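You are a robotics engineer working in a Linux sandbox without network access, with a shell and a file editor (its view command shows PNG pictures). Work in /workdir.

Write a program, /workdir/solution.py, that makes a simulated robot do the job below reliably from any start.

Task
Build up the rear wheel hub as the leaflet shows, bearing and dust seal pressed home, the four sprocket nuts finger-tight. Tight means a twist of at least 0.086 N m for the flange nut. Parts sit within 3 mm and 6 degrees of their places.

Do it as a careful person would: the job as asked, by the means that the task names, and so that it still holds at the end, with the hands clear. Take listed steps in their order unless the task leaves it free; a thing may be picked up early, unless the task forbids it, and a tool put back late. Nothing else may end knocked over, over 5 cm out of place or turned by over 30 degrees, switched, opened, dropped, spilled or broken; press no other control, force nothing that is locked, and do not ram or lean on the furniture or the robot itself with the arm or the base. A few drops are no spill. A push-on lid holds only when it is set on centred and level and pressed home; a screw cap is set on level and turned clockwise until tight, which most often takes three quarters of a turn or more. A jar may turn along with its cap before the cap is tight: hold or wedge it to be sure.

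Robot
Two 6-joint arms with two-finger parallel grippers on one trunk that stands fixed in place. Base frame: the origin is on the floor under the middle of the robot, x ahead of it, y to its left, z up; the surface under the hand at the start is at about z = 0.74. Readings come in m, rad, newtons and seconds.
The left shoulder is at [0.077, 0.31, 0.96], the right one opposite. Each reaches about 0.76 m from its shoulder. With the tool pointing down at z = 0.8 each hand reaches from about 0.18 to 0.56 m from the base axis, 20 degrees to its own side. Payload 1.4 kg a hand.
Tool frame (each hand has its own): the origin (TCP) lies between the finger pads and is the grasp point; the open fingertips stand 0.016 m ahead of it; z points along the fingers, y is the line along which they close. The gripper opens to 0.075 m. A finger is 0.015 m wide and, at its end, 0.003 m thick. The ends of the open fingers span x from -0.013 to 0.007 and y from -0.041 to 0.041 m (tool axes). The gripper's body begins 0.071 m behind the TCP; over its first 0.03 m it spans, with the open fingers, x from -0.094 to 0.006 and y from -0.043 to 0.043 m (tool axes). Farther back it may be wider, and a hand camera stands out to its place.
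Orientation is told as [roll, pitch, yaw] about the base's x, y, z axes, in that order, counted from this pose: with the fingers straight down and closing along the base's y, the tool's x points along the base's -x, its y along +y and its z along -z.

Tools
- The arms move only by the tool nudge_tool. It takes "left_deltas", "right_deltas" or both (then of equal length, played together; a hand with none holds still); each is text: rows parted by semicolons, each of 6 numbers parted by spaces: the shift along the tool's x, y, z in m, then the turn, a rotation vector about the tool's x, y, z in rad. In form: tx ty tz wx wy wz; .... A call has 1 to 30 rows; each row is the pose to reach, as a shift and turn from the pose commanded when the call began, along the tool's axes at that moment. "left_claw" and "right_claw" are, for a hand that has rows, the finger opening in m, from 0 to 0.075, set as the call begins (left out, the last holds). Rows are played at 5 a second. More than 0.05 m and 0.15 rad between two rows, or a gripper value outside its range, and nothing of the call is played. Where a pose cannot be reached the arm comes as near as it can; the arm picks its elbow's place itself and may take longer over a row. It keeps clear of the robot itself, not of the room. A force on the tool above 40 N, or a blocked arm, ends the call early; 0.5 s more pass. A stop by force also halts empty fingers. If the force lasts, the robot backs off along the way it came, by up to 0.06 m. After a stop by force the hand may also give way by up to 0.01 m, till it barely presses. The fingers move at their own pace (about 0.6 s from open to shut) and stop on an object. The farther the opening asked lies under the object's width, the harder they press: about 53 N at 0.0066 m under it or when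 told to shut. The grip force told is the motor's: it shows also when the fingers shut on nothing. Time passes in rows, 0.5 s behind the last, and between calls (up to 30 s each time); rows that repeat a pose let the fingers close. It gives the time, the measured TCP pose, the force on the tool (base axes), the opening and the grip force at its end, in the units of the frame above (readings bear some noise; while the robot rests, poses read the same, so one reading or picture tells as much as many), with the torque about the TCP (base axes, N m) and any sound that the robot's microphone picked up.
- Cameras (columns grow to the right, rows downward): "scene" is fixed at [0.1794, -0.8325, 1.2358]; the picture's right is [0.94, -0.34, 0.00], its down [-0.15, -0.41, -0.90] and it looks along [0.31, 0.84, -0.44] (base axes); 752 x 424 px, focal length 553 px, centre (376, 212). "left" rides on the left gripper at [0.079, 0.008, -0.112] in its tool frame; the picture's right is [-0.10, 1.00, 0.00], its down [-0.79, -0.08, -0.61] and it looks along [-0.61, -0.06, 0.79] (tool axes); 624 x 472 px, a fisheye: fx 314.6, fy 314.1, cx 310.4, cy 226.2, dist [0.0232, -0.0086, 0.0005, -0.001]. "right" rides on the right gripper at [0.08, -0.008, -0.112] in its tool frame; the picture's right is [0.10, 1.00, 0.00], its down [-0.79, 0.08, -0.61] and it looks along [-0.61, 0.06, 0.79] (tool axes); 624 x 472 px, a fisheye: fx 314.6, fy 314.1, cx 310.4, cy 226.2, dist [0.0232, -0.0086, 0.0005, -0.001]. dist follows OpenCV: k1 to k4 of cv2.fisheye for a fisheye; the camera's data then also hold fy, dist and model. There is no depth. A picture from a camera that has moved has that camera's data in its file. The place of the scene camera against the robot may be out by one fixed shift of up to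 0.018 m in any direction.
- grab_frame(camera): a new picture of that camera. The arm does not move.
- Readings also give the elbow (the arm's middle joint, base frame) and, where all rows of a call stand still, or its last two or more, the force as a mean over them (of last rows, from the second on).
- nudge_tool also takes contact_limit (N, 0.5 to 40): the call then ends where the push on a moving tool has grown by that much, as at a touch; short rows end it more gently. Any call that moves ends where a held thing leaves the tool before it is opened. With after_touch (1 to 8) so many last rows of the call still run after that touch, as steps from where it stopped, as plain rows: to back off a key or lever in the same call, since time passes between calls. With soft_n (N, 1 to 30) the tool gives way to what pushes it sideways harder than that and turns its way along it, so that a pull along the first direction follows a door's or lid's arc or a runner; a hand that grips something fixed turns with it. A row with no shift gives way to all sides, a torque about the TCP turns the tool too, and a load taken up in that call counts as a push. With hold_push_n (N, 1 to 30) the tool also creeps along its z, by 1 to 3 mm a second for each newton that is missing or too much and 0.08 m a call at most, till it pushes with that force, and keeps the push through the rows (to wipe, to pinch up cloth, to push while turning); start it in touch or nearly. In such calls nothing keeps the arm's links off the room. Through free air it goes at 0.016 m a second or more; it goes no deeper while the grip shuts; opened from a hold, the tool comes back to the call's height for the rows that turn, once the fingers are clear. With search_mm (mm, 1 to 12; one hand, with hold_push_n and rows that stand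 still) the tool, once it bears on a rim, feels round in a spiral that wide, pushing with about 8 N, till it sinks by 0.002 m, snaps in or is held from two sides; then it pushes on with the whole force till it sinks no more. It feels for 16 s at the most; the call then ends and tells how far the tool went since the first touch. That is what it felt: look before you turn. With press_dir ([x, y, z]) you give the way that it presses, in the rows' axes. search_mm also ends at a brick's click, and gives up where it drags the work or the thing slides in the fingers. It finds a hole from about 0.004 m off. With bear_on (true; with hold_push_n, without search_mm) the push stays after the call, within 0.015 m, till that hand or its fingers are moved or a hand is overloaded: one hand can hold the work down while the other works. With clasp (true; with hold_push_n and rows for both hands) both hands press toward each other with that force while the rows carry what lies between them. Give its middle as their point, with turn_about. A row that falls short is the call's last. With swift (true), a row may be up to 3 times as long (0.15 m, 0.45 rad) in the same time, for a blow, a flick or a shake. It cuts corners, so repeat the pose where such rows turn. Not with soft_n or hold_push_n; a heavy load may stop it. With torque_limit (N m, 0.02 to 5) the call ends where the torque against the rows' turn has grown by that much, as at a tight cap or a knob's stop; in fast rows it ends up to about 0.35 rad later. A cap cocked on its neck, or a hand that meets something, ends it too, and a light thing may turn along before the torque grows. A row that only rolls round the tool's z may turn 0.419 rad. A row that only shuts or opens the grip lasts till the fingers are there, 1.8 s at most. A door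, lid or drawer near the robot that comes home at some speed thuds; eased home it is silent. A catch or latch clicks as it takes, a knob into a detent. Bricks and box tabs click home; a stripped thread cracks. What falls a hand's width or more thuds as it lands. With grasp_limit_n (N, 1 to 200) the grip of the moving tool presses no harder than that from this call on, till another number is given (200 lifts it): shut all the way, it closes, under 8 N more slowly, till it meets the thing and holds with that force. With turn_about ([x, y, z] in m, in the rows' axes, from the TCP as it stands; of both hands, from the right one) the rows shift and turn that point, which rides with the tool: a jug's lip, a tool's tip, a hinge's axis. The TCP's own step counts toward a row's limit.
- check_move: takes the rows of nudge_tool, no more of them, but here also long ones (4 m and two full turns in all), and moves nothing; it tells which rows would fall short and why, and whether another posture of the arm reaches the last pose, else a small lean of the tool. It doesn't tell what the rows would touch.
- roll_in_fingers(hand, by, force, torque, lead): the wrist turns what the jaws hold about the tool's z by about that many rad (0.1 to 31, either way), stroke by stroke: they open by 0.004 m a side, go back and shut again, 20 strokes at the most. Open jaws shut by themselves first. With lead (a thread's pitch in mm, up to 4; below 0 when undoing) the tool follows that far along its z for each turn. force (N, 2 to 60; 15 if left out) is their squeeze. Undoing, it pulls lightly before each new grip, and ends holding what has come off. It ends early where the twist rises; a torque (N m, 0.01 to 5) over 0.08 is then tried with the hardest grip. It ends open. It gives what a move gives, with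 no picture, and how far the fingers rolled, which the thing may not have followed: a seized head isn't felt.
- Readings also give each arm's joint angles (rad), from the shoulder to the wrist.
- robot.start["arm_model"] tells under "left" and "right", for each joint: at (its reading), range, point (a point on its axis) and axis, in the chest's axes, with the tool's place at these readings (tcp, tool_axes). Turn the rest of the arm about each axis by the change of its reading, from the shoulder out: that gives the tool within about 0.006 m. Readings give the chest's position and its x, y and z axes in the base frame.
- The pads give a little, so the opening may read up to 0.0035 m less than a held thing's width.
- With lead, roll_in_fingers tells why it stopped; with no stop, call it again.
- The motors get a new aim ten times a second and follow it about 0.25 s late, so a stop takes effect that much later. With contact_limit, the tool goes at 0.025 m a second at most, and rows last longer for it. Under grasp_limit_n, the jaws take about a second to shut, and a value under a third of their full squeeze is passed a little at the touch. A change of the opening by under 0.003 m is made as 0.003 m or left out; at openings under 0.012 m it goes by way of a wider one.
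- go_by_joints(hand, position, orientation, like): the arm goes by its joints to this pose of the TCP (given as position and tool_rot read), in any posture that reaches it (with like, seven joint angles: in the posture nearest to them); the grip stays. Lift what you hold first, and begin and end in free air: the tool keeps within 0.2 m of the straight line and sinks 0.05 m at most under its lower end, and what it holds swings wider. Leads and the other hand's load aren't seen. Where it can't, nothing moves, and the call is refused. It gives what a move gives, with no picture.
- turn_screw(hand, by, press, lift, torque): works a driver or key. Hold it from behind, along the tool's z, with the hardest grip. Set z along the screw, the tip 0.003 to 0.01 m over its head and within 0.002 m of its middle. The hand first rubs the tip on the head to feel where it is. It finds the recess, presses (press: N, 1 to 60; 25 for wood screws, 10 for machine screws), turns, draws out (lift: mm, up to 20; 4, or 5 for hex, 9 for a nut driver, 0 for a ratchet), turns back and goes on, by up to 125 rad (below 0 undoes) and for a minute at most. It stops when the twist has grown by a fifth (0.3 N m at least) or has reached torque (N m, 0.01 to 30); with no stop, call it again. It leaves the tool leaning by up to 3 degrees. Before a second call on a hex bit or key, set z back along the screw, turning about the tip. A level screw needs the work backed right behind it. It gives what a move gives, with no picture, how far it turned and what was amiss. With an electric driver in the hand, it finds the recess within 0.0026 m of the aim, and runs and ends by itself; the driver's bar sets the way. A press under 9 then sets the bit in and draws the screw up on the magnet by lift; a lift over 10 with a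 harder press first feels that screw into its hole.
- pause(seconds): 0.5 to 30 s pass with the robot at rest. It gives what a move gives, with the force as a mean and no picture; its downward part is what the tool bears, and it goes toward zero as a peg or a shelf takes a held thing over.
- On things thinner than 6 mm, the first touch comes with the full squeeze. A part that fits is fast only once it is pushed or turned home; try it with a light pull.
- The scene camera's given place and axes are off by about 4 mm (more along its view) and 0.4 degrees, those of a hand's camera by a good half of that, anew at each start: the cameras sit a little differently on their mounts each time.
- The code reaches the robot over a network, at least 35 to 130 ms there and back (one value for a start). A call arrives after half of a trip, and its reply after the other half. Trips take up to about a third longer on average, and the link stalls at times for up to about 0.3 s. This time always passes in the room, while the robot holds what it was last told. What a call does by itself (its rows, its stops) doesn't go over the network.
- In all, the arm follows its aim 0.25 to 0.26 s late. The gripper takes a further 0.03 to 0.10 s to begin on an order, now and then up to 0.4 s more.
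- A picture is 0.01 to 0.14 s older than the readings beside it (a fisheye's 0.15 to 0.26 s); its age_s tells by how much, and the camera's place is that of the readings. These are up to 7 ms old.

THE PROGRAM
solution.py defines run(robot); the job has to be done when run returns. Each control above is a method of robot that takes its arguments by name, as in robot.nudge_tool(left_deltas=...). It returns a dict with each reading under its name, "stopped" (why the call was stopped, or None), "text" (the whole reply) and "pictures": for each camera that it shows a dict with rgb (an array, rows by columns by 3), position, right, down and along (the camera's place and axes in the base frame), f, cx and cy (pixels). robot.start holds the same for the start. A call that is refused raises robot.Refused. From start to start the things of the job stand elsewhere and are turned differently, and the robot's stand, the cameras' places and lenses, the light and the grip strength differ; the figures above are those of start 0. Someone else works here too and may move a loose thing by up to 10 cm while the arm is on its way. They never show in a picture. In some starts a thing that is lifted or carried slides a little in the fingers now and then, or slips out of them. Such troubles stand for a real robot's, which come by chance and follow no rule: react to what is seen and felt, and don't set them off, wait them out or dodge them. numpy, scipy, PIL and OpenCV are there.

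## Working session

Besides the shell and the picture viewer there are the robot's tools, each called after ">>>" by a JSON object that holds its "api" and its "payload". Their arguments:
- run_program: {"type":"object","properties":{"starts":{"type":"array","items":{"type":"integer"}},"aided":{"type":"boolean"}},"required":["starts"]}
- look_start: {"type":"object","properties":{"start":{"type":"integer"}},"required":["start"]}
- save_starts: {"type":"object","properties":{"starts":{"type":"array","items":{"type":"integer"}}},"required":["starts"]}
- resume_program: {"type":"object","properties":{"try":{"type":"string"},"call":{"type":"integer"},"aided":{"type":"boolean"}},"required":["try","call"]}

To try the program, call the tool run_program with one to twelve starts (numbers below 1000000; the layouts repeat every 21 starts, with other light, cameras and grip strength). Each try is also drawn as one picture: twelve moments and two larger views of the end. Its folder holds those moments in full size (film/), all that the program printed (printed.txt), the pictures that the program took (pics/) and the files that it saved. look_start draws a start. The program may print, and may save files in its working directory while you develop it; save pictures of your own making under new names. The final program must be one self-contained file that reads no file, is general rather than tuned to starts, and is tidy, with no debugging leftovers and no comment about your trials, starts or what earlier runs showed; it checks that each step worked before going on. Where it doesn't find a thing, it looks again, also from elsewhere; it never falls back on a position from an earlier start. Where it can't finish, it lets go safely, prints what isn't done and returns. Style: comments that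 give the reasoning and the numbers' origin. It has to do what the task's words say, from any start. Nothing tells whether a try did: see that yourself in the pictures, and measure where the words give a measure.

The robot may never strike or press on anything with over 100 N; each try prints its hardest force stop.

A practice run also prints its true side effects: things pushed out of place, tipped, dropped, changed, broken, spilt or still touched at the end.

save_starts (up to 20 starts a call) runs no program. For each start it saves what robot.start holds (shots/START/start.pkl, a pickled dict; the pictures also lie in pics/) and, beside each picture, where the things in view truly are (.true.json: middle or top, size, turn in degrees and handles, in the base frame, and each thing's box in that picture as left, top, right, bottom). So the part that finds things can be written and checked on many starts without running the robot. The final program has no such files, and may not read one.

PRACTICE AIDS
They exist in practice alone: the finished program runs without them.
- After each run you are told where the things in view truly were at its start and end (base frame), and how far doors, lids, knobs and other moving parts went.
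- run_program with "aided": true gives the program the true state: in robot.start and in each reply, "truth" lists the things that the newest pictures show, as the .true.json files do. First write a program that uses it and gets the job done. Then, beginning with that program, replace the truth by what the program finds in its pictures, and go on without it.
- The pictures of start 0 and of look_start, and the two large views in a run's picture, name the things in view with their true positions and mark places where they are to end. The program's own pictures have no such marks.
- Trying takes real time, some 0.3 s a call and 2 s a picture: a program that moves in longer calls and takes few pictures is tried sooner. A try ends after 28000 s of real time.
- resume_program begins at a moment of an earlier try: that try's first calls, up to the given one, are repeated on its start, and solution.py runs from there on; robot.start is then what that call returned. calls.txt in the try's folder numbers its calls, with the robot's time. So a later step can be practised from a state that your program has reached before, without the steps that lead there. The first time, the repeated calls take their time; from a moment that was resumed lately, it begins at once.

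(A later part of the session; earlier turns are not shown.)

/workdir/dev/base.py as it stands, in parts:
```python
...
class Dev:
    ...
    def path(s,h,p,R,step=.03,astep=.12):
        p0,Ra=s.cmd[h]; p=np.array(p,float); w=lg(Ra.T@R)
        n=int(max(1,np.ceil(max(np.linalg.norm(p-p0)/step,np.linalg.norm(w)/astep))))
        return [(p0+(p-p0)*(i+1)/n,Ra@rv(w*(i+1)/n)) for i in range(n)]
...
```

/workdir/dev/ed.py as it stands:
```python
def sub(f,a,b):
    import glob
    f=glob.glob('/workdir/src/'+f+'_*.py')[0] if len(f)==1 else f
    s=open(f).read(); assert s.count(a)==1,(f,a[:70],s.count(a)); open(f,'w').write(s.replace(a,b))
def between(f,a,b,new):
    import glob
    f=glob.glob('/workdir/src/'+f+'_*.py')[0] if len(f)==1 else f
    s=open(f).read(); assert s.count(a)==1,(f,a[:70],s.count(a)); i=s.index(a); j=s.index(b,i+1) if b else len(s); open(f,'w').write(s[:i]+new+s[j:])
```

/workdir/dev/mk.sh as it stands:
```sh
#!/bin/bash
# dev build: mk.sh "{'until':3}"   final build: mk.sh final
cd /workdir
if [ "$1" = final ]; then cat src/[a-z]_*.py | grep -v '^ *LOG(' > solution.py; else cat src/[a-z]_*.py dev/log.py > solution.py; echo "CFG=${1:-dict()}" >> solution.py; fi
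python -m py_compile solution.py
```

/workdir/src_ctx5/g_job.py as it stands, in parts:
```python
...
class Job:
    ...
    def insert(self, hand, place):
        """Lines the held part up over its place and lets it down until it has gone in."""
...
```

>>> {"api": "run_program", "payload": {"starts": [145,149,151,152,154,155,156,157,158,159,162,164], "aided": true}}

```text
start 145: the program ran to its end; ended at 119 s after 57 calls; force stops 0; side effects: none; picture: runs/058_start145/film.png
truly, at the start (base frame, m): rear wheel hub middle [0.407, -0.015, 0.771], turned 0.0 degrees; black distance tube middle [0.483, 0.24, 0.757], turned -138.0 degrees; rubber damper middle [0.397, 0.28, 0.751], turned -27.0 degrees; rubber damper middle [0.742, 0.262, 0.751], turned 23.0 degrees; rubber damper middle [0.539, 0.121, 0.751], turned 95.0 degrees; rubber damper middle [0.543, -0.009, 0.751], turned 16.0 degrees; sprocket carrier middle [0.417, -0.23, 0.761], turned -71.0 degrees; chain sprocket middle [0.603, -0.225, 0.752], turned -70.0 degrees; silver axle collar middle [0.608, 0.148, 0.751], turned 170.0 degrees; wheel bearing middle [0.433, 0.13, 0.746], turned 49.0 degrees; green dust seal middle [0.652, -0.018, 0.744], turned -64.0 degrees; flange nut middle [0.407, -0.356, 0.746], turned 151.0 degrees; flange nut middle [0.471, -0.443, 0.746], turned 110.0 degrees; flange nut middle [0.591, -0.387, 0.746], turned 75.0 degrees; flange nut middle [0.405, -0.43, 0.746], turned 59.0 degrees
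truly, at the end (base frame, m): rear wheel hub middle [0.407, -0.015, 0.771], turned 0.0 degrees; black distance tube middle [0.483, 0.24, 0.757], turned -138.0 degrees; rubber damper middle [0.397, 0.28, 0.751], turned -27.0 degrees; rubber damper middle [0.742, 0.262, 0.751], turned 23.0 degrees; rubber damper middle [0.539, 0.121, 0.751], turned 95.0 degrees; rubber damper middle [0.543, -0.009, 0.751], turned 16.0 degrees; sprocket carrier middle [0.417, -0.23, 0.761], turned -71.0 degrees; chain sprocket middle [0.603, -0.225, 0.752], turned -70.0 degrees; silver axle collar middle [0.608, 0.148, 0.751], turned 170.0 degrees; wheel bearing middle [0.433, 0.13, 0.746], turned 49.0 degrees; green dust seal middle [0.652, -0.018, 0.744], turned -64.0 degrees; flange nut middle [0.407, -0.356, 0.746], turned 151.0 degrees; flange nut middle [0.471, -0.443, 0.746], turned 110.0 degrees; flange nut middle [0.591, -0.387, 0.746], turned 75.0 degrees; flange nut middle [0.405, -0.43, 0.746], turned 59.0 degrees; rear hub leaflet middle [0.795, -0.016, 0.873], turned -91.0 degrees
Traceback (most recent call last):
  File "solution.py", line 2181, in run
    while left and job.persevere(left[0][1]):
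                   ~~~~~~~~~~~~~^^^^^^^^^^^^
  File "solution.py", line 2037, in persevere
    step()
    ~~~~^^
  File "solution.py", line 1432, in get_bearings
    self.look_for(kind, kind.count)
    ~~~~~~~~~~~~~^^^^^^^^^^^^^^^^^^
  File "solution.py", line 1487, in look_for
    views, seen, distances = [], [], (0.22,) * (kind.radius < 0.02) + (0.26, 0.3, 0.35, 0.42)
                                     ~~~~~~~~^~~~~~~~~~~~~~~~~~~~~~
TypeError: can't multiply sequence by non-int of type 'numpy.bool'

Not done: finding the parts t=119

start 149: the program ran to its end; ended at 118 s after 57 calls; force stops 0; side effects: none; picture: runs/058_start149/film.png
truly, at the start (base frame, m): rear wheel hub middle [0.55, -0.037, 0.771], turned 75.0 degrees; black distance tube middle [0.425, -0.118, 0.757], turned -39.0 degrees; rubber damper middle [0.539, 0.142, 0.751], turned -64.0 degrees; rubber damper middle [0.408, 0.24, 0.751], turned -116.0 degrees; rubber damper middle [0.71, 0.139, 0.751], turned -166.0 degrees; rubber damper middle [0.612, 0.241, 0.751], turned 137.0 degrees; sprocket carrier middle [0.484, -0.26, 0.761], turned -86.0 degrees; chain sprocket middle [0.654, -0.28, 0.752], turned -77.0 degrees; wheel bearing middle [0.434, 0.122, 0.746], turned 176.0 degrees; green dust seal middle [0.399, -0.036, 0.744], turned 143.0 degrees; flange nut middle [0.703, -0.476, 0.746], turned -3.0 degrees; flange nut middle [0.505, -0.432, 0.746], turned 85.0 degrees; flange nut middle [0.49, -0.533, 0.746], turned 161.0 degrees; flange nut middle [0.391, -0.178, 0.746], turned 130.0 degrees
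truly, at the end (base frame, m): rear wheel hub middle [0.55, -0.037, 0.771], turned 75.0 degrees; black distance tube middle [0.425, -0.118, 0.757], turned -39.0 degrees; rubber damper middle [0.539, 0.142, 0.751], turned -64.0 degrees; rubber damper middle [0.408, 0.24, 0.751], turned -116.0 degrees; rubber damper middle [0.71, 0.139, 0.751], turned -166.0 degrees; rubber damper middle [0.612, 0.241, 0.751], turned 137.0 degrees; sprocket carrier middle [0.484, -0.26, 0.761], turned -86.0 degrees; chain sprocket middle [0.654, -0.28, 0.752], turned -77.0 degrees; silver axle collar middle [0.623, 0.109, 0.751], turned 10.0 degrees; wheel bearing middle [0.434, 0.122, 0.746], turned 176.0 degrees; green dust seal middle [0.399, -0.036, 0.744], turned 143.0 degrees; flange nut middle [0.703, -0.476, 0.746], turned -3.0 degrees; flange nut middle [0.505, -0.432, 0.746], turned 85.0 degrees; flange nut middle [0.49, -0.533, 0.746], turned 161.0 degrees; flange nut middle [0.391, -0.178, 0.746], turned 130.0 degrees; rear hub leaflet middle [0.853, -0.077, 0.873], turned -90.0 degrees
  ~~~~~~~~~~~~~^^^^^^^^^^^^
  File "solution.py", line 2037, in persevere
    step()
    ~~~~^^
  File "solution.py", line 1651, in draw_hub_near
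    self.base, = self.find(HUBS)
                 ~~~~~~~~~^^^^^^
  File "solution.py", line 1514, in find
    if not self.look_for(kind, sum(part.fitted for part in self.bench.all(kind)) + 1):
           ~~~~~~~~~~~~~^^^^^^^^^^^^^^^^^^^^^^^^^^^^^^^^^^^^^^^^^^^^^^^^^^^^^^^^^^^^^
  File "solution.py", line 1487, in look_for
    views, seen, distances = [], [], (0.22,) * (kind.radius < 0.02) + (0.26, 0.3, 0.35, 0.42)
                                     ~~~~~~~~^~~~~~~~~~~~~~~~~~~~~~
TypeError: can't multiply sequence by non-int of type 'numpy.bool'

Not done: drawing the hub near t=118

start 151: the program ran to its end; ended at 116 s after 57 calls; force stops 0; side effects: none; picture: runs/058_start151/film.png
truly, at the start (base frame, m): rear wheel hub middle [0.498, -0.128, 0.771], turned -83.0 degrees; black distance tube middle [0.56, -0.011, 0.757], turned 131.0 degrees; rubber damper middle [0.681, 0.054, 0.751], turned 24.0 degrees; rubber damper middle [0.449, 0.233, 0.751], turned 157.0 degrees; rubber damper middle [0.67, -0.111, 0.751], turned 142.0 degrees; rubber damper middle [0.576, 0.207, 0.751], turned -44.0 degrees; sprocket carrier middle [0.439, -0.311, 0.761], turned 23.0 degrees; chain sprocket middle [0.653, -0.325, 0.752], turned -70.0 degrees; silver axle collar middle [0.693, -0.03, 0.751], turned 147.0 degrees; wheel bearing middle [0.532, 0.289, 0.746], turned 48.0 degrees; green dust seal middle [0.453, 0.093, 0.744], turned -22.0 degrees; flange nut middle [0.37, -0.084, 0.746], turned 70.0 degrees; flange nut middle [0.505, -0.449, 0.746], turned -74.0 degrees; flange nut middle [0.486, -0.533, 0.746], turned 67.0 degrees; flange nut middle [0.504, -0.568, 0.746], turned -82.0 degrees
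truly, at the end (base frame, m): rear wheel hub middle [0.498, -0.128, 0.771], turned -83.0 degrees; black distance tube middle [0.56, -0.011, 0.757], turned 131.0 degrees; rubber damper middle [0.681, 0.054, 0.751], turned 24.0 degrees; rubber damper middle [0.449, 0.233, 0.751], turned 157.0 degrees; rubber damper middle [0.67, -0.111, 0.751], turned 142.0 degrees; rubber damper middle [0.576, 0.207, 0.751], turned -44.0 degrees; sprocket carrier middle [0.439, -0.311, 0.761], turned 23.0 degrees; chain sprocket middle [0.653, -0.325, 0.752], turned -70.0 degrees; silver axle collar middle [0.693, -0.03, 0.751], turned 147.0 degrees; wheel bearing middle [0.532, 0.289, 0.746], turned 48.0 degrees; green dust seal middle [0.453, 0.093, 0.744], turned -22.0 degrees; flange nut middle [0.37, -0.084, 0.746], turned 70.0 degrees; flange nut middle [0.505, -0.449, 0.746], turned -74.0 degrees; rear hub leaflet middle [0.839, -0.125, 0.873], turned -90.0 degrees
Traceback (most recent call last):
  File "solution.py", line 2181, in run
    while left and job.persevere(left[0][1]):
                   ~~~~~~~~~~~~~^^^^^^^^^^^^
  File "solution.py", line 2037, in persevere
    step()
    ~~~~^^
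  File "solution.py", line 1432, in get_bearings
    self.look_for(kind, kind.count)
    ~~~~~~~~~~~~~^^^^^^^^^^^^^^^^^^
  File "solution.py", line 1487, in look_for
    views, seen, distances = [], [], (0.22,) * (kind.radius < 0.02) + (0.26, 0.3, 0.35, 0.42)
                                     ~~~~~~~~^~~~~~~~~~~~~~~~~~~~~~
TypeError: can't multiply sequence by non-int of type 'numpy.bool'

Not done: finding the parts t=116

start 152: the program ran to its end; ended at 119 s after 57 calls; force stops 0; side effects: none; picture: runs/058_start152/film.png
truly, at the start (base frame, m): rear wheel hub middle [0.563, 0.045, 0.771], turned -100.0 degrees; black distance tube middle [0.474, 0.208, 0.757], turned 139.0 degrees; rubber damper middle [0.624, 0.205, 0.751], turned 102.0 degrees; rubber damper middle [0.406, 0.164, 0.751], turned 101.0 degrees; rubber damper middle [0.696, 0.095, 0.751], turned 26.0 degrees; rubber damper middle [0.601, 0.433, 0.751], turned -124.0 degrees; sprocket carrier middle [0.479, -0.159, 0.761], turned -100.0 degrees; chain sprocket middle [0.658, -0.178, 0.752], turned -76.0 degrees; silver axle collar middle [0.738, 0.333, 0.751], turned 35.0 degrees; wheel bearing middle [0.431, -0.049, 0.746], turned 113.0 degrees; green dust seal middle [0.396, 0.058, 0.744], turned 120.0 degrees; flange nut middle [0.375, -0.26, 0.746], turned 37.0 degrees; flange nut middle [0.5, -0.335, 0.746], turned -115.0 degrees; flange nut middle [0.464, -0.252, 0.746], turned 73.0 degrees; flange nut middle [0.424, -0.265, 0.746], turned -15.0 degrees
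truly, at the end (base frame, m): rear wheel hub middle [0.563, 0.045, 0.771], turned -100.0 degrees; black distance tube middle [0.474, 0.208, 0.757], turned 139.0 degrees; rubber damper middle [0.624, 0.205, 0.751], turned 102.0 degrees; rubber damper middle [0.406, 0.164, 0.751], turned 101.0 degrees; rubber damper middle [0.696, 0.095, 0.751], turned 26.0 degrees; rubber damper middle [0.601, 0.433, 0.751], turned -124.0 degrees; sprocket carrier middle [0.479, -0.159, 0.761], turned -100.0 degrees; chain sprocket middle [0.658, -0.178, 0.752], turned -76.0 degrees; silver axle collar middle [0.738, 0.333, 0.751], turned 35.0 degrees; wheel bearing middle [0.431, -0.049, 0.746], turned 113.0 degrees; green dust seal middle [0.396, 0.058, 0.744], turned 120.0 degrees; flange nut middle [0.375, -0.26, 0.746], turned 37.0 degrees; flange nut middle [0.5, -0.335, 0.746], turned -115.0 degrees; flange nut middle [0.464, -0.252, 0.746], turned 73.0 degrees; flange nut middle [0.424, -0.265, 0.746], turned -15.0 degrees; rear hub leaflet middle [0.839, 0.025, 0.873], turned -90.0 degrees
  ~~~~~~~~~~~~~^^^^^^^^^^^^
  File "solution.py", line 2037, in persevere
    step()
    ~~~~^^
  File "solution.py", line 1651, in draw_hub_near
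    self.base, = self.find(HUBS)
                 ~~~~~~~~~^^^^^^
  File "solution.py", line 1514, in find
    if not self.look_for(kind, sum(part.fitted for part in self.bench.all(kind)) + 1):
           ~~~~~~~~~~~~~^^^^^^^^^^^^^^^^^^^^^^^^^^^^^^^^^^^^^^^^^^^^^^^^^^^^^^^^^^^^^
  File "solution.py", line 1487, in look_for
    views, seen, distances = [], [], (0.22,) * (kind.radius < 0.02) + (0.26, 0.3, 0.35, 0.42)
                                     ~~~~~~~~^~~~~~~~~~~~~~~~~~~~~~
TypeError: can't multiply sequence by non-int of type 'numpy.bool'

Not done: drawing the hub near t=118

start 154: the program ran to its end; ended at 123 s after 57 calls; force stops 0; side effects: none; picture: runs/058_start154/film.png
truly, at the start (base frame, m): rear wheel hub middle [0.456, 0.002, 0.771], turned -49.0 degrees; black distance tube middle [0.651, 0.215, 0.757], turned 11.0 degrees; rubber damper middle [0.426, 0.172, 0.751], turned -13.0 degrees; rubber damper middle [0.524, 0.166, 0.751], turned -96.0 degrees; rubber damper middle [0.413, 0.34, 0.751], turned -56.0 degrees; rubber damper middle [0.53, 0.293, 0.751], turned 18.0 degrees; sprocket carrier middle [0.419, -0.186, 0.761], turned -91.0 degrees; chain sprocket middle [0.601, -0.227, 0.752], turned -74.0 degrees; silver axle collar middle [0.341, 0.247, 0.751], turned 116.0 degrees; wheel bearing middle [0.344, 0.165, 0.746], turned 66.0 degrees; green dust seal middle [0.638, -0.009, 0.744], turned 171.0 degrees; flange nut middle [0.309, -0.195, 0.746], turned -132.0 degrees; flange nut middle [0.489, -0.393, 0.746], turned 112.0 degrees; flange nut middle [0.669, -0.372, 0.746], turned 69.0 degrees; flange nut middle [0.491, -0.345, 0.746], turned -158.0 degrees
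truly, at the end (base frame, m): rear wheel hub middle [0.456, 0.002, 0.771], turned -49.0 degrees; black distance tube middle [0.651, 0.215, 0.757], turned 11.0 degrees; rubber damper middle [0.426, 0.172, 0.751], turned -13.0 degrees; rubber damper middle [0.524, 0.166, 0.751], turned -96.0 degrees; rubber damper middle [0.413, 0.34, 0.751], turned -56.0 degrees; rubber damper middle [0.53, 0.293, 0.751], turned 18.0 degrees; sprocket carrier middle [0.419, -0.186, 0.761], turned -91.0 degrees; chain sprocket middle [0.601, -0.227, 0.752], turned -74.0 degrees; silver axle collar middle [0.341, 0.247, 0.751], turned 116.0 degrees; wheel bearing middle [0.344, 0.165, 0.746], turned 66.0 degrees; green dust seal middle [0.638, -0.009, 0.744], turned 171.0 degrees; flange nut middle [0.309, -0.195, 0.746], turned -132.0 degrees; flange nut middle [0.489, -0.393, 0.746], turned 112.0 degrees; flange nut middle [0.669, -0.372, 0.746], turned 69.0 degrees; flange nut middle [0.491, -0.345, 0.746], turned -158.0 degrees; rear hub leaflet middle [0.789, -0.025, 0.873], turned -90.0 degrees
  ~~~~~~~~~~~~~^^^^^^^^^^^^
  File "solution.py", line 2037, in persevere
    step()
    ~~~~^^
  File "solution.py", line 1651, in draw_hub_near
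    self.base, = self.find(HUBS)
                 ~~~~~~~~~^^^^^^
  File "solution.py", line 1514, in find
    if not self.look_for(kind, sum(part.fitted for part in self.bench.all(kind)) + 1):
           ~~~~~~~~~~~~~^^^^^^^^^^^^^^^^^^^^^^^^^^^^^^^^^^^^^^^^^^^^^^^^^^^^^^^^^^^^^
  File "solution.py", line 1487, in look_for
    views, seen, distances = [], [], (0.22,) * (kind.radius < 0.02) + (0.26, 0.3, 0.35, 0.42)
                                     ~~~~~~~~^~~~~~~~~~~~~~~~~~~~~~
TypeError: can't multiply sequence by non-int of type 'numpy.bool'

Not done: drawing the hub near t=122

start 155: the program ran to its end; ended at 127 s after 57 calls; force stops 0; side effects: none; picture: runs/058_start155/film.png
truly, at the start (base frame, m): rear wheel hub middle [0.408, 0.049, 0.771], turned 76.0 degrees; black distance tube middle [0.423, 0.186, 0.757], turned 95.0 degrees; rubber damper middle [0.599, 0.015, 0.751], turned 154.0 degrees; rubber damper middle [0.515, 0.297, 0.751], turned -38.0 degrees; rubber damper middle [0.401, 0.263, 0.751], turned -138.0 degrees; rubber damper middle [0.432, 0.401, 0.751], turned 84.0 degrees; sprocket carrier middle [0.405, -0.147, 0.761], turned -116.0 degrees; chain sprocket middle [0.607, -0.18, 0.752], turned -76.0 degrees; silver axle collar middle [0.609, 0.217, 0.751], turned -43.0 degrees; wheel bearing middle [0.339, 0.361, 0.746], turned 94.0 degrees; green dust seal middle [0.559, 0.115, 0.744], turned -140.0 degrees; flange nut middle [0.581, -0.308, 0.746], turned 69.0 degrees; flange nut middle [0.337, -0.383, 0.746], turned 22.0 degrees; flange nut middle [0.529, 0.031, 0.746], turned -83.0 degrees; flange nut middle [0.515, -0.316, 0.746], turned -1.0 degrees
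truly, at the end (base frame, m): rear wheel hub middle [0.408, 0.049, 0.771], turned 76.0 degrees; black distance tube middle [0.423, 0.186, 0.757], turned 95.0 degrees; rubber damper middle [0.599, 0.015, 0.751], turned 154.0 degrees; rubber damper middle [0.515, 0.297, 0.751], turned -38.0 degrees; rubber damper middle [0.401, 0.263, 0.751], turned -138.0 degrees; rubber damper middle [0.432, 0.401, 0.751], turned 84.0 degrees; sprocket carrier middle [0.405, -0.147, 0.761], turned -116.0 degrees; chain sprocket middle [0.607, -0.18, 0.752], turned -76.0 degrees; silver axle collar middle [0.609, 0.217, 0.751], turned -43.0 degrees; wheel bearing middle [0.339, 0.361, 0.746], turned 94.0 degrees; green dust seal middle [0.559, 0.115, 0.744], turned -140.0 degrees; flange nut middle [0.581, -0.308, 0.746], turned 69.0 degrees; flange nut middle [0.337, -0.383, 0.746], turned 22.0 degrees; flange nut middle [0.529, 0.031, 0.746], turned -83.0 degrees; flange nut middle [0.515, -0.316, 0.746], turned -1.0 degrees; rear hub leaflet middle [0.767, 0.138, 0.873], turned -83.0 degrees
Traceback (most recent call last):
  File "solution.py", line 2181, in run
    while left and job.persevere(left[0][1]):
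                   ~~~~~~~~~~~~~^^^^^^^^^^^^
  File "solution.py", line 2037, in persevere
    step()
    ~~~~^^
  File "solution.py", line 1432, in get_bearings
    self.look_for(kind, kind.count)
    ~~~~~~~~~~~~~^^^^^^^^^^^^^^^^^^
  File "solution.py", line 1487, in look_for
    views, seen, distances = [], [], (0.22,) * (kind.radius < 0.02) + (0.26, 0.3, 0.35, 0.42)
                                     ~~~~~~~~^~~~~~~~~~~~~~~~~~~~~~
TypeError: can't multiply sequence by non-int of type 'numpy.bool'

Not done: finding the parts t=127

start 156: the program ran to its end; ended at 119 s after 57 calls; force stops 0; side effects: none; picture: runs/058_start156/film.png
truly, at the start (base frame, m): rear wheel hub middle [0.492, 0.044, 0.771], turned -77.0 degrees; black distance tube middle [0.5, 0.329, 0.757], turned -3.0 degrees; rubber damper middle [0.413, 0.34, 0.751], turned -30.0 degrees; rubber damper middle [0.511, 0.264, 0.751], turned 13.0 degrees; rubber damper middle [0.304, 0.1, 0.751], turned -17.0 degrees; rubber damper middle [0.589, 0.341, 0.751], turned -16.0 degrees; sprocket carrier middle [0.369, -0.232, 0.761], turned -2.0 degrees; chain sprocket middle [0.576, -0.163, 0.752], turned -71.0 degrees; silver axle collar middle [0.592, 0.162, 0.751], turned -18.0 degrees; wheel bearing middle [0.425, 0.22, 0.746], turned 38.0 degrees; green dust seal middle [0.632, 0.039, 0.744], turned 80.0 degrees; flange nut middle [0.352, -0.023, 0.746], turned 39.0 degrees; flange nut middle [0.493, -0.35, 0.746], turned 142.0 degrees; flange nut middle [0.393, -0.336, 0.746], turned -130.0 degrees; flange nut middle [0.413, -0.119, 0.746], turned -59.0 degrees
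truly, at the end (base frame, m): rear wheel hub middle [0.492, 0.044, 0.771], turned -77.0 degrees; black distance tube middle [0.5, 0.329, 0.757], turned -3.0 degrees; rubber damper middle [0.413, 0.34, 0.751], turned -30.0 degrees; rubber damper middle [0.511, 0.264, 0.751], turned 13.0 degrees; rubber damper middle [0.304, 0.1, 0.751], turned -17.0 degrees; rubber damper middle [0.589, 0.341, 0.751], turned -16.0 degrees; sprocket carrier middle [0.369, -0.232, 0.761], turned -2.0 degrees; chain sprocket middle [0.576, -0.163, 0.752], turned -71.0 degrees; silver axle collar middle [0.592, 0.162, 0.751], turned -18.0 degrees; wheel bearing middle [0.425, 0.22, 0.746], turned 38.0 degrees; green dust seal middle [0.632, 0.039, 0.744], turned 80.0 degrees; flange nut middle [0.352, -0.023, 0.746], turned 39.0 degrees; flange nut middle [0.493, -0.35, 0.746], turned 142.0 degrees; flange nut middle [0.413, -0.119, 0.746], turned -59.0 degrees; rear hub leaflet middle [0.791, 0.056, 0.873], turned -88.0 degrees
  ~~~~~~~~~~~~~^^^^^^^^^^^^
  File "solution.py", line 2037, in persevere
    step()
    ~~~~^^
  File "solution.py", line 1651, in draw_hub_near
    self.base, = self.find(HUBS)
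                 ~~~~~~~~~^^^^^^
  File "solution.py", line 1514, in find
    if not self.look_for(kind, sum(part.fitted for part in self.bench.all(kind)) + 1):
           ~~~~~~~~~~~~~^^^^^^^^^^^^^^^^^^^^^^^^^^^^^^^^^^^^^^^^^^^^^^^^^^^^^^^^^^^^^
  File "solution.py", line 1487, in look_for
    views, seen, distances = [], [], (0.22,) * (kind.radius < 0.02) + (0.26, 0.3, 0.35, 0.42)
                                     ~~~~~~~~^~~~~~~~~~~~~~~~~~~~~~
TypeError: can't multiply sequence by non-int of type 'numpy.bool'

Not done: drawing the hub near t=119

start 157: the program ran to its end; ended at 114 s after 57 calls; force stops 0; side effects: none; picture: runs/058_start157/film.png
truly, at the start (base frame, m): rear wheel hub middle [0.542, -0.06, 0.771], turned 41.0 degrees; black distance tube middle [0.428, 0.109, 0.757], turned 77.0 degrees; rubber damper middle [0.546, 0.214, 0.751], turned 106.0 degrees; rubber damper middle [0.36, 0.316, 0.751], turned -164.0 degrees; rubber damper middle [0.497, 0.113, 0.751], turned 130.0 degrees; rubber damper middle [0.653, 0.266, 0.751], turned -169.0 degrees; sprocket carrier middle [0.399, -0.262, 0.761], turned 166.0 degrees; chain sprocket middle [0.598, -0.271, 0.752], turned -70.0 degrees; silver axle collar middle [0.375, 0.135, 0.751], turned 44.0 degrees; wheel bearing middle [0.367, -0.127, 0.746], turned -58.0 degrees; green dust seal middle [0.517, 0.334, 0.744], turned -63.0 degrees; flange nut middle [0.447, -0.473, 0.746], turned 53.0 degrees; flange nut middle [0.494, -0.415, 0.746], turned 69.0 degrees; flange nut middle [0.364, 0.005, 0.746], turned -97.0 degrees; flange nut middle [0.569, -0.47, 0.746], turned -3.0 degrees
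truly, at the end (base frame, m): rear wheel hub middle [0.542, -0.06, 0.771], turned 41.0 degrees; black distance tube middle [0.428, 0.109, 0.757], turned 77.0 degrees; rubber damper middle [0.546, 0.214, 0.751], turned 106.0 degrees; rubber damper middle [0.36, 0.316, 0.751], turned -164.0 degrees; rubber damper middle [0.497, 0.113, 0.751], turned 130.0 degrees; rubber damper middle [0.653, 0.266, 0.751], turned -169.0 degrees; sprocket carrier middle [0.399, -0.262, 0.761], turned 166.0 degrees; chain sprocket middle [0.598, -0.271, 0.752], turned -70.0 degrees; silver axle collar middle [0.375, 0.135, 0.751], turned 44.0 degrees; wheel bearing middle [0.367, -0.127, 0.746], turned -58.0 degrees; green dust seal middle [0.517, 0.334, 0.744], turned -63.0 degrees; flange nut middle [0.447, -0.473, 0.746], turned 53.0 degrees; flange nut middle [0.494, -0.415, 0.746], turned 69.0 degrees; flange nut middle [0.364, 0.005, 0.746], turned -97.0 degrees; flange nut middle [0.569, -0.47, 0.746], turned -3.0 degrees; rear hub leaflet middle [0.789, -0.075, 0.873], turned -90.0 degrees
  ~~~~~~~~~~~~~^^^^^^^^^^^^
  File "solution.py", line 2037, in persevere
    step()
    ~~~~^^
  File "solution.py", line 1651, in draw_hub_near
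    self.base, = self.find(HUBS)
                 ~~~~~~~~~^^^^^^
  File "solution.py", line 1514, in find
    if not self.look_for(kind, sum(part.fitted for part in self.bench.all(kind)) + 1):
           ~~~~~~~~~~~~~^^^^^^^^^^^^^^^^^^^^^^^^^^^^^^^^^^^^^^^^^^^^^^^^^^^^^^^^^^^^^
  File "solution.py", line 1487, in look_for
    views, seen, distances = [], [], (0.22,) * (kind.radius < 0.02) + (0.26, 0.3, 0.35, 0.42)
                                     ~~~~~~~~^~~~~~~~~~~~~~~~~~~~~~
TypeError: can't multiply sequence by non-int of type 'numpy.bool'

Not done: drawing the hub near t=114

start 158: the program ran to its end; ended at 119 s after 57 calls; force stops 0; side effects: none; picture: runs/058_start158/film.png
truly, at the start (base frame, m): rear wheel hub middle [0.508, -0.08, 0.771], turned -90.0 degrees; black distance tube middle [0.4, -0.163, 0.757], turned 32.0 degrees; rubber damper middle [0.52, 0.056, 0.751], turned -167.0 degrees; rubber damper middle [0.408, 0.14, 0.751], turned 155.0 degrees; rubber damper middle [0.338, -0.02, 0.751], turned 149.0 degrees; rubber damper middle [0.647, 0.271, 0.751], turned 32.0 degrees; sprocket carrier middle [0.381, -0.263, 0.761], turned 93.0 degrees; chain sprocket middle [0.603, -0.275, 0.752], turned -70.0 degrees; silver axle collar middle [0.422, 0.035, 0.751], turned 16.0 degrees; wheel bearing middle [0.494, 0.135, 0.746], turned 3.0 degrees; green dust seal middle [0.595, 0.187, 0.744], turned 48.0 degrees; flange nut middle [0.361, -0.389, 0.746], turned -169.0 degrees; flange nut middle [0.407, -0.086, 0.746], turned -38.0 degrees; flange nut middle [0.446, -0.455, 0.746], turned -176.0 degrees; flange nut middle [0.566, -0.562, 0.746], turned 31.0 degrees
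truly, at the end (base frame, m): rear wheel hub middle [0.508, -0.08, 0.771], turned -90.0 degrees; black distance tube middle [0.4, -0.163, 0.757], turned 32.0 degrees; rubber damper middle [0.52, 0.056, 0.751], turned -167.0 degrees; rubber damper middle [0.408, 0.14, 0.751], turned 155.0 degrees; rubber damper middle [0.338, -0.02, 0.751], turned 149.0 degrees; rubber damper middle [0.647, 0.271, 0.751], turned 32.0 degrees; sprocket carrier middle [0.381, -0.263, 0.761], turned 93.0 degrees; chain sprocket middle [0.603, -0.275, 0.752], turned -70.0 degrees; silver axle collar middle [0.422, 0.035, 0.751], turned 16.0 degrees; wheel bearing middle [0.494, 0.135, 0.746], turned 3.0 degrees; green dust seal middle [0.595, 0.187, 0.744], turned 48.0 degrees; flange nut middle [0.361, -0.389, 0.746], turned -169.0 degrees; flange nut middle [0.407, -0.086, 0.746], turned -38.0 degrees; flange nut middle [0.446, -0.455, 0.746], turned -176.0 degrees; flange nut middle [0.566, -0.562, 0.746], turned 31.0 degrees; rear hub leaflet middle [0.796, -0.1, 0.873], turned -89.0 degrees
  ~~~~~~~~~~~~~^^^^^^^^^^^^
  File "solution.py", line 2037, in persevere
    step()
    ~~~~^^
  File "solution.py", line 1651, in draw_hub_near
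    self.base, = self.find(HUBS)
                 ~~~~~~~~~^^^^^^
  File "solution.py", line 1514, in find
    if not self.look_for(kind, sum(part.fitted for part in self.bench.all(kind)) + 1):
           ~~~~~~~~~~~~~^^^^^^^^^^^^^^^^^^^^^^^^^^^^^^^^^^^^^^^^^^^^^^^^^^^^^^^^^^^^^
  File "solution.py", line 1487, in look_for
    views, seen, distances = [], [], (0.22,) * (kind.radius < 0.02) + (0.26, 0.3, 0.35, 0.42)
                                     ~~~~~~~~^~~~~~~~~~~~~~~~~~~~~~
TypeError: can't multiply sequence by non-int of type 'numpy.bool'

Not done: drawing the hub near t=119

start 159: the program ran to its end; ended at 119 s after 57 calls; force stops 0; side effects: none; picture: runs/058_start159/film.png
truly, at the start (base frame, m): rear wheel hub middle [0.515, -0.136, 0.771], turned 0.0 degrees; black distance tube middle [0.495, 0.17, 0.757], turned -121.0 degrees; rubber damper middle [0.504, 0.047, 0.751], turned -16.0 degrees; rubber damper middle [0.345, 0.073, 0.751], turned 144.0 degrees; rubber damper middle [0.36, -0.046, 0.751], turned -76.0 degrees; rubber damper middle [0.603, 0.21, 0.751], turned 172.0 degrees; sprocket carrier middle [0.437, -0.292, 0.761], turned -92.0 degrees; chain sprocket middle [0.607, -0.327, 0.752], turned -75.0 degrees; silver axle collar middle [0.444, 0.086, 0.751], turned -162.0 degrees; wheel bearing middle [0.587, -0.003, 0.746], turned 175.0 degrees; green dust seal middle [0.487, 0.295, 0.744], turned -102.0 degrees; flange nut middle [0.4, -0.146, 0.746], turned 159.0 degrees; flange nut middle [0.484, -0.414, 0.746], turned 128.0 degrees; flange nut middle [0.423, -0.396, 0.746], turned -158.0 degrees; flange nut middle [0.365, -0.434, 0.746], turned 149.0 degrees
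truly, at the end (base frame, m): rear wheel hub middle [0.515, -0.136, 0.771], turned 0.0 degrees; black distance tube middle [0.495, 0.17, 0.757], turned -121.0 degrees; rubber damper middle [0.504, 0.047, 0.751], turned -16.0 degrees; rubber damper middle [0.345, 0.073, 0.751], turned 144.0 degrees; rubber damper middle [0.36, -0.046, 0.751], turned -76.0 degrees; rubber damper middle [0.603, 0.21, 0.751], turned 172.0 degrees; sprocket carrier middle [0.437, -0.292, 0.761], turned -92.0 degrees; chain sprocket middle [0.607, -0.327, 0.752], turned -75.0 degrees; silver axle collar middle [0.444, 0.086, 0.751], turned -162.0 degrees; wheel bearing middle [0.587, -0.003, 0.746], turned 175.0 degrees; green dust seal middle [0.487, 0.295, 0.744], turned -102.0 degrees; flange nut middle [0.4, -0.146, 0.746], turned 159.0 degrees; flange nut middle [0.484, -0.414, 0.746], turned 128.0 degrees; flange nut middle [0.423, -0.396, 0.746], turned -158.0 degrees; flange nut middle [0.365, -0.434, 0.746], turned 149.0 degrees; rear hub leaflet middle [0.794, -0.178, 0.873], turned -89.0 degrees
  ~~~~~~~~~~~~~^^^^^^^^^^^^
  File "solution.py", line 2037, in persevere
    step()
    ~~~~^^
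  File "solution.py", line 1651, in draw_hub_near
    self.base, = self.find(HUBS)
                 ~~~~~~~~~^^^^^^
  File "solution.py", line 1514, in find
    if not self.look_for(kind, sum(part.fitted for part in self.bench.all(kind)) + 1):
           ~~~~~~~~~~~~~^^^^^^^^^^^^^^^^^^^^^^^^^^^^^^^^^^^^^^^^^^^^^^^^^^^^^^^^^^^^^
  File "solution.py", line 1487, in look_for
    views, seen, distances = [], [], (0.22,) * (kind.radius < 0.02) + (0.26, 0.3, 0.35, 0.42)
                                     ~~~~~~~~^~~~~~~~~~~~~~~~~~~~~~
TypeError: can't multiply sequence by non-int of type 'numpy.bool'

Not done: drawing the hub near t=119

start 162: the program ran to its end; ended at 119 s after 57 calls; force stops 0; side effects: none; picture: runs/058_start162/film.png
truly, at the start (base frame, m): rear wheel hub middle [0.473, -0.034, 0.771], turned 94.0 degrees; black distance tube middle [0.502, 0.077, 0.757], turned -131.0 degrees; rubber damper middle [0.337, 0.178, 0.751], turned -26.0 degrees; rubber damper middle [0.405, 0.385, 0.751], turned -45.0 degrees; rubber damper middle [0.471, 0.155, 0.751], turned 111.0 degrees; rubber damper middle [0.63, 0.334, 0.751], turned -106.0 degrees; sprocket carrier middle [0.371, -0.221, 0.761], turned -91.0 degrees; chain sprocket middle [0.553, -0.225, 0.752], turned -70.0 degrees; silver axle collar middle [0.382, 0.098, 0.751], turned 47.0 degrees; wheel bearing middle [0.528, 0.226, 0.746], turned 11.0 degrees; green dust seal middle [0.403, 0.28, 0.744], turned -32.0 degrees; flange nut middle [0.406, -0.379, 0.746], turned -167.0 degrees; flange nut middle [0.339, -0.365, 0.746], turned -174.0 degrees; flange nut middle [0.276, -0.188, 0.746], turned -127.0 degrees; flange nut middle [0.375, -0.304, 0.746],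 turned 0.0 degrees
truly, at the end (base frame, m): rear wheel hub middle [0.473, -0.034, 0.771], turned 94.0 degrees; black distance tube middle [0.502, 0.077, 0.757], turned -131.0 degrees; rubber damper middle [0.337, 0.178, 0.751], turned -26.0 degrees; rubber damper middle [0.405, 0.385, 0.751], turned -45.0 degrees; rubber damper middle [0.471, 0.155, 0.751], turned 111.0 degrees; rubber damper middle [0.63, 0.334, 0.751], turned -106.0 degrees; sprocket carrier middle [0.371, -0.221, 0.761], turned -91.0 degrees; chain sprocket middle [0.553, -0.225, 0.752], turned -70.0 degrees; silver axle collar middle [0.382, 0.098, 0.751], turned 47.0 degrees; wheel bearing middle [0.528, 0.226, 0.746], turned 11.0 degrees; green dust seal middle [0.403, 0.28, 0.744], turned -32.0 degrees; flange nut middle [0.406, -0.379, 0.746], turned -167.0 degrees; flange nut middle [0.339, -0.365, 0.746], turned -174.0 degrees; flange nut middle [0.276, -0.188, 0.746], turned -127.0 degrees; flange nut middle [0.375, -0.304, 0.746], turned 0.0 degrees; rear hub leaflet middle [0.742, -0.002, 0.873], turned -90.0 degrees
truly, parts that move: light switch rocker turns from -7 (shut) to 7 (open) degrees: 7 at the start, 7 to 7 on the way, 7 at the end
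  ~~~~~~~~~~~~~^^^^^^^^^^^^
  File "solution.py", line 2037, in persevere
    step()
    ~~~~^^
  File "solution.py", line 1651, in draw_hub_near
    self.base, = self.find(HUBS)
                 ~~~~~~~~~^^^^^^
  File "solution.py", line 1514, in find
    if not self.look_for(kind, sum(part.fitted for part in self.bench.all(kind)) + 1):
           ~~~~~~~~~~~~~^^^^^^^^^^^^^^^^^^^^^^^^^^^^^^^^^^^^^^^^^^^^^^^^^^^^^^^^^^^^^
  File "solution.py", line 1487, in look_for
    views, seen, distances = [], [], (0.22,) * (kind.radius < 0.02) + (0.26, 0.3, 0.35, 0.42)
                                     ~~~~~~~~^~~~~~~~~~~~~~~~~~~~~~
TypeError: can't multiply sequence by non-int of type 'numpy.bool'

Not done: drawing the hub near t=118

start 164: the program ran to its end; ended at 122 s after 57 calls; force stops 0; side effects: none; picture: runs/058_start164/film.png
truly, at the start (base frame, m): rear wheel hub middle [0.529, -0.029, 0.771], turned -94.0 degrees; black distance tube middle [0.352, 0.038, 0.757], turned 138.0 degrees; rubber damper middle [0.403, 0.332, 0.751], turned -169.0 degrees; rubber damper middle [0.488, 0.417, 0.751], turned 47.0 degrees; rubber damper middle [0.559, 0.128, 0.751], turned 177.0 degrees; rubber damper middle [0.455, 0.169, 0.751], turned 90.0 degrees; sprocket carrier middle [0.385, -0.195, 0.761], turned -84.0 degrees; chain sprocket middle [0.598, -0.227, 0.752], turned -73.0 degrees; silver axle collar middle [0.34, 0.101, 0.751], turned -39.0 degrees; wheel bearing middle [0.623, 0.35, 0.746], turned 123.0 degrees; green dust seal middle [0.511, 0.278, 0.744], turned 65.0 degrees; flange nut middle [0.633, -0.385, 0.746], turned 48.0 degrees; flange nut middle [0.368, -0.074, 0.746], turned -75.0 degrees; flange nut middle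 [0.441, -0.346, 0.746], turned -116.0 degrees; flange nut middle [0.406, -0.419, 0.746], turned -163.0 degrees
truly, at the end (base frame, m): rear wheel hub middle [0.529, -0.029, 0.771], turned -94.0 degrees; black distance tube middle [0.352, 0.038, 0.757], turned 138.0 degrees; rubber damper middle [0.403, 0.332, 0.751], turned -169.0 degrees; rubber damper middle [0.488, 0.417, 0.751], turned 47.0 degrees; rubber damper middle [0.559, 0.128, 0.751], turned 177.0 degrees; rubber damper middle [0.455, 0.169, 0.751], turned 90.0 degrees; sprocket carrier middle [0.385, -0.195, 0.761], turned -84.0 degrees; chain sprocket middle [0.598, -0.227, 0.752], turned -73.0 degrees; silver axle collar middle [0.34, 0.101, 0.751], turned -39.0 degrees; wheel bearing middle [0.623, 0.35, 0.746], turned 123.0 degrees; green dust seal middle [0.511, 0.278, 0.744], turned 65.0 degrees; flange nut middle [0.633, -0.385, 0.746], turned 48.0 degrees; flange nut middle [0.368, -0.074, 0.746], turned -75.0 degrees; flange nut middle [0.441, -0.346, 0.746], turned -116.0 degrees; flange nut middle [0.406, -0.419, 0.746], turned -163.0 degrees; rear hub leaflet middle [0.794, -0.031, 0.873], turned -91.0 degrees
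  ~~~~~~~~~~~~~^^^^^^^^^^^^
  File "solution.py", line 2037, in persevere
    step()
    ~~~~^^
  File "solution.py", line 1651, in draw_hub_near
    self.base, = self.find(HUBS)
                 ~~~~~~~~~^^^^^^
  File "solution.py", line 1514, in find
    if not self.look_for(kind, sum(part.fitted for part in self.bench.all(kind)) + 1):
           ~~~~~~~~~~~~~^^^^^^^^^^^^^^^^^^^^^^^^^^^^^^^^^^^^^^^^^^^^^^^^^^^^^^^^^^^^^
  File "solution.py", line 1487, in look_for
    views, seen, distances = [], [], (0.22,) * (kind.radius < 0.02) + (0.26, 0.3, 0.35, 0.42)
                                     ~~~~~~~~^~~~~~~~~~~~~~~~~~~~~~
TypeError: can't multiply sequence by non-int of type 'numpy.bool'

Not done: drawing the hub near t=122
```

```bash
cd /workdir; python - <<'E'
import sys; sys.path.insert(0,'dev')
from ed import *
sub('g','''        views, seen, distances = [], [], (0.22,) * (kind.radius < 0.02) + (0.26, 0.3, 0.35, 0.42)
''','''        views, seen, distances = [], [], (0.22 if kind.radius < 0.02 else 0.26, 0.3, 0.35, 0.42)
''')
E
dev/mk.sh "dict(until=4)"
```

```text
(no output)
```

>>> {"api": "run_program", "payload": {"starts": [145], "aided": true}}

```text
start 145: the program ran to its end; ended at 330 s after 179 calls; force stops 0; side effects: none; picture: runs/059_start145/film.png
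truly, at the start (base frame, m): rear wheel hub middle [0.407, -0.015, 0.771], turned 0.0 degrees; black distance tube middle [0.483, 0.24, 0.757], turned -138.0 degrees; rubber damper middle [0.397, 0.28, 0.751], turned -27.0 degrees; rubber damper middle [0.742, 0.262, 0.751], turned 23.0 degrees; rubber damper middle [0.539, 0.121, 0.751], turned 95.0 degrees; rubber damper middle [0.543, -0.009, 0.751], turned 16.0 degrees; sprocket carrier middle [0.417, -0.23, 0.761], turned -71.0 degrees; chain sprocket middle [0.603, -0.225, 0.752], turned -70.0 degrees; silver axle collar middle [0.608, 0.148, 0.751], turned 170.0 degrees; wheel bearing middle [0.433, 0.13, 0.746], turned 49.0 degrees; green dust seal middle [0.652, -0.018, 0.744], turned -64.0 degrees; flange nut middle [0.407, -0.356, 0.746], turned 151.0 degrees; flange nut middle [0.471, -0.443, 0.746], turned 110.0 degrees; flange nut middle [0.591, -0.387, 0.746], turned 75.0 degrees; flange nut middle [0.405, -0.43, 0.746], turned 59.0 degrees
truly, at the end (base frame, m): rear wheel hub middle [0.387, -0.014, 0.771], turned -1.0 degrees; black distance tube middle [0.387, -0.014, 0.772], turned -141.0 degrees; rubber damper middle [0.397, 0.28, 0.751], turned -27.0 degrees; rubber damper middle [0.742, 0.262, 0.751], turned 23.0 degrees; rubber damper middle [0.539, 0.121, 0.751], turned 95.0 degrees; rubber damper middle [0.543, -0.009, 0.751], turned 16.0 degrees; sprocket carrier middle [0.417, -0.23, 0.761], turned -71.0 degrees; chain sprocket middle [0.603, -0.225, 0.752], turned -70.0 degrees; silver axle collar middle [0.608, 0.148, 0.751], turned 170.0 degrees; wheel bearing middle [0.387, -0.014, 0.796], turned 9.0 degrees; green dust seal middle [0.652, -0.018, 0.744], turned -64.0 degrees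; flange nut middle [0.407, -0.356, 0.746], turned 151.0 degrees; flange nut middle [0.471, -0.443, 0.746], turned 110.0 degrees; flange nut middle [0.591, -0.387, 0.746], turned 75.0 degrees; flange nut middle [0.405, -0.43, 0.746], turned 59.0 degrees
ALL DONE t=330
```

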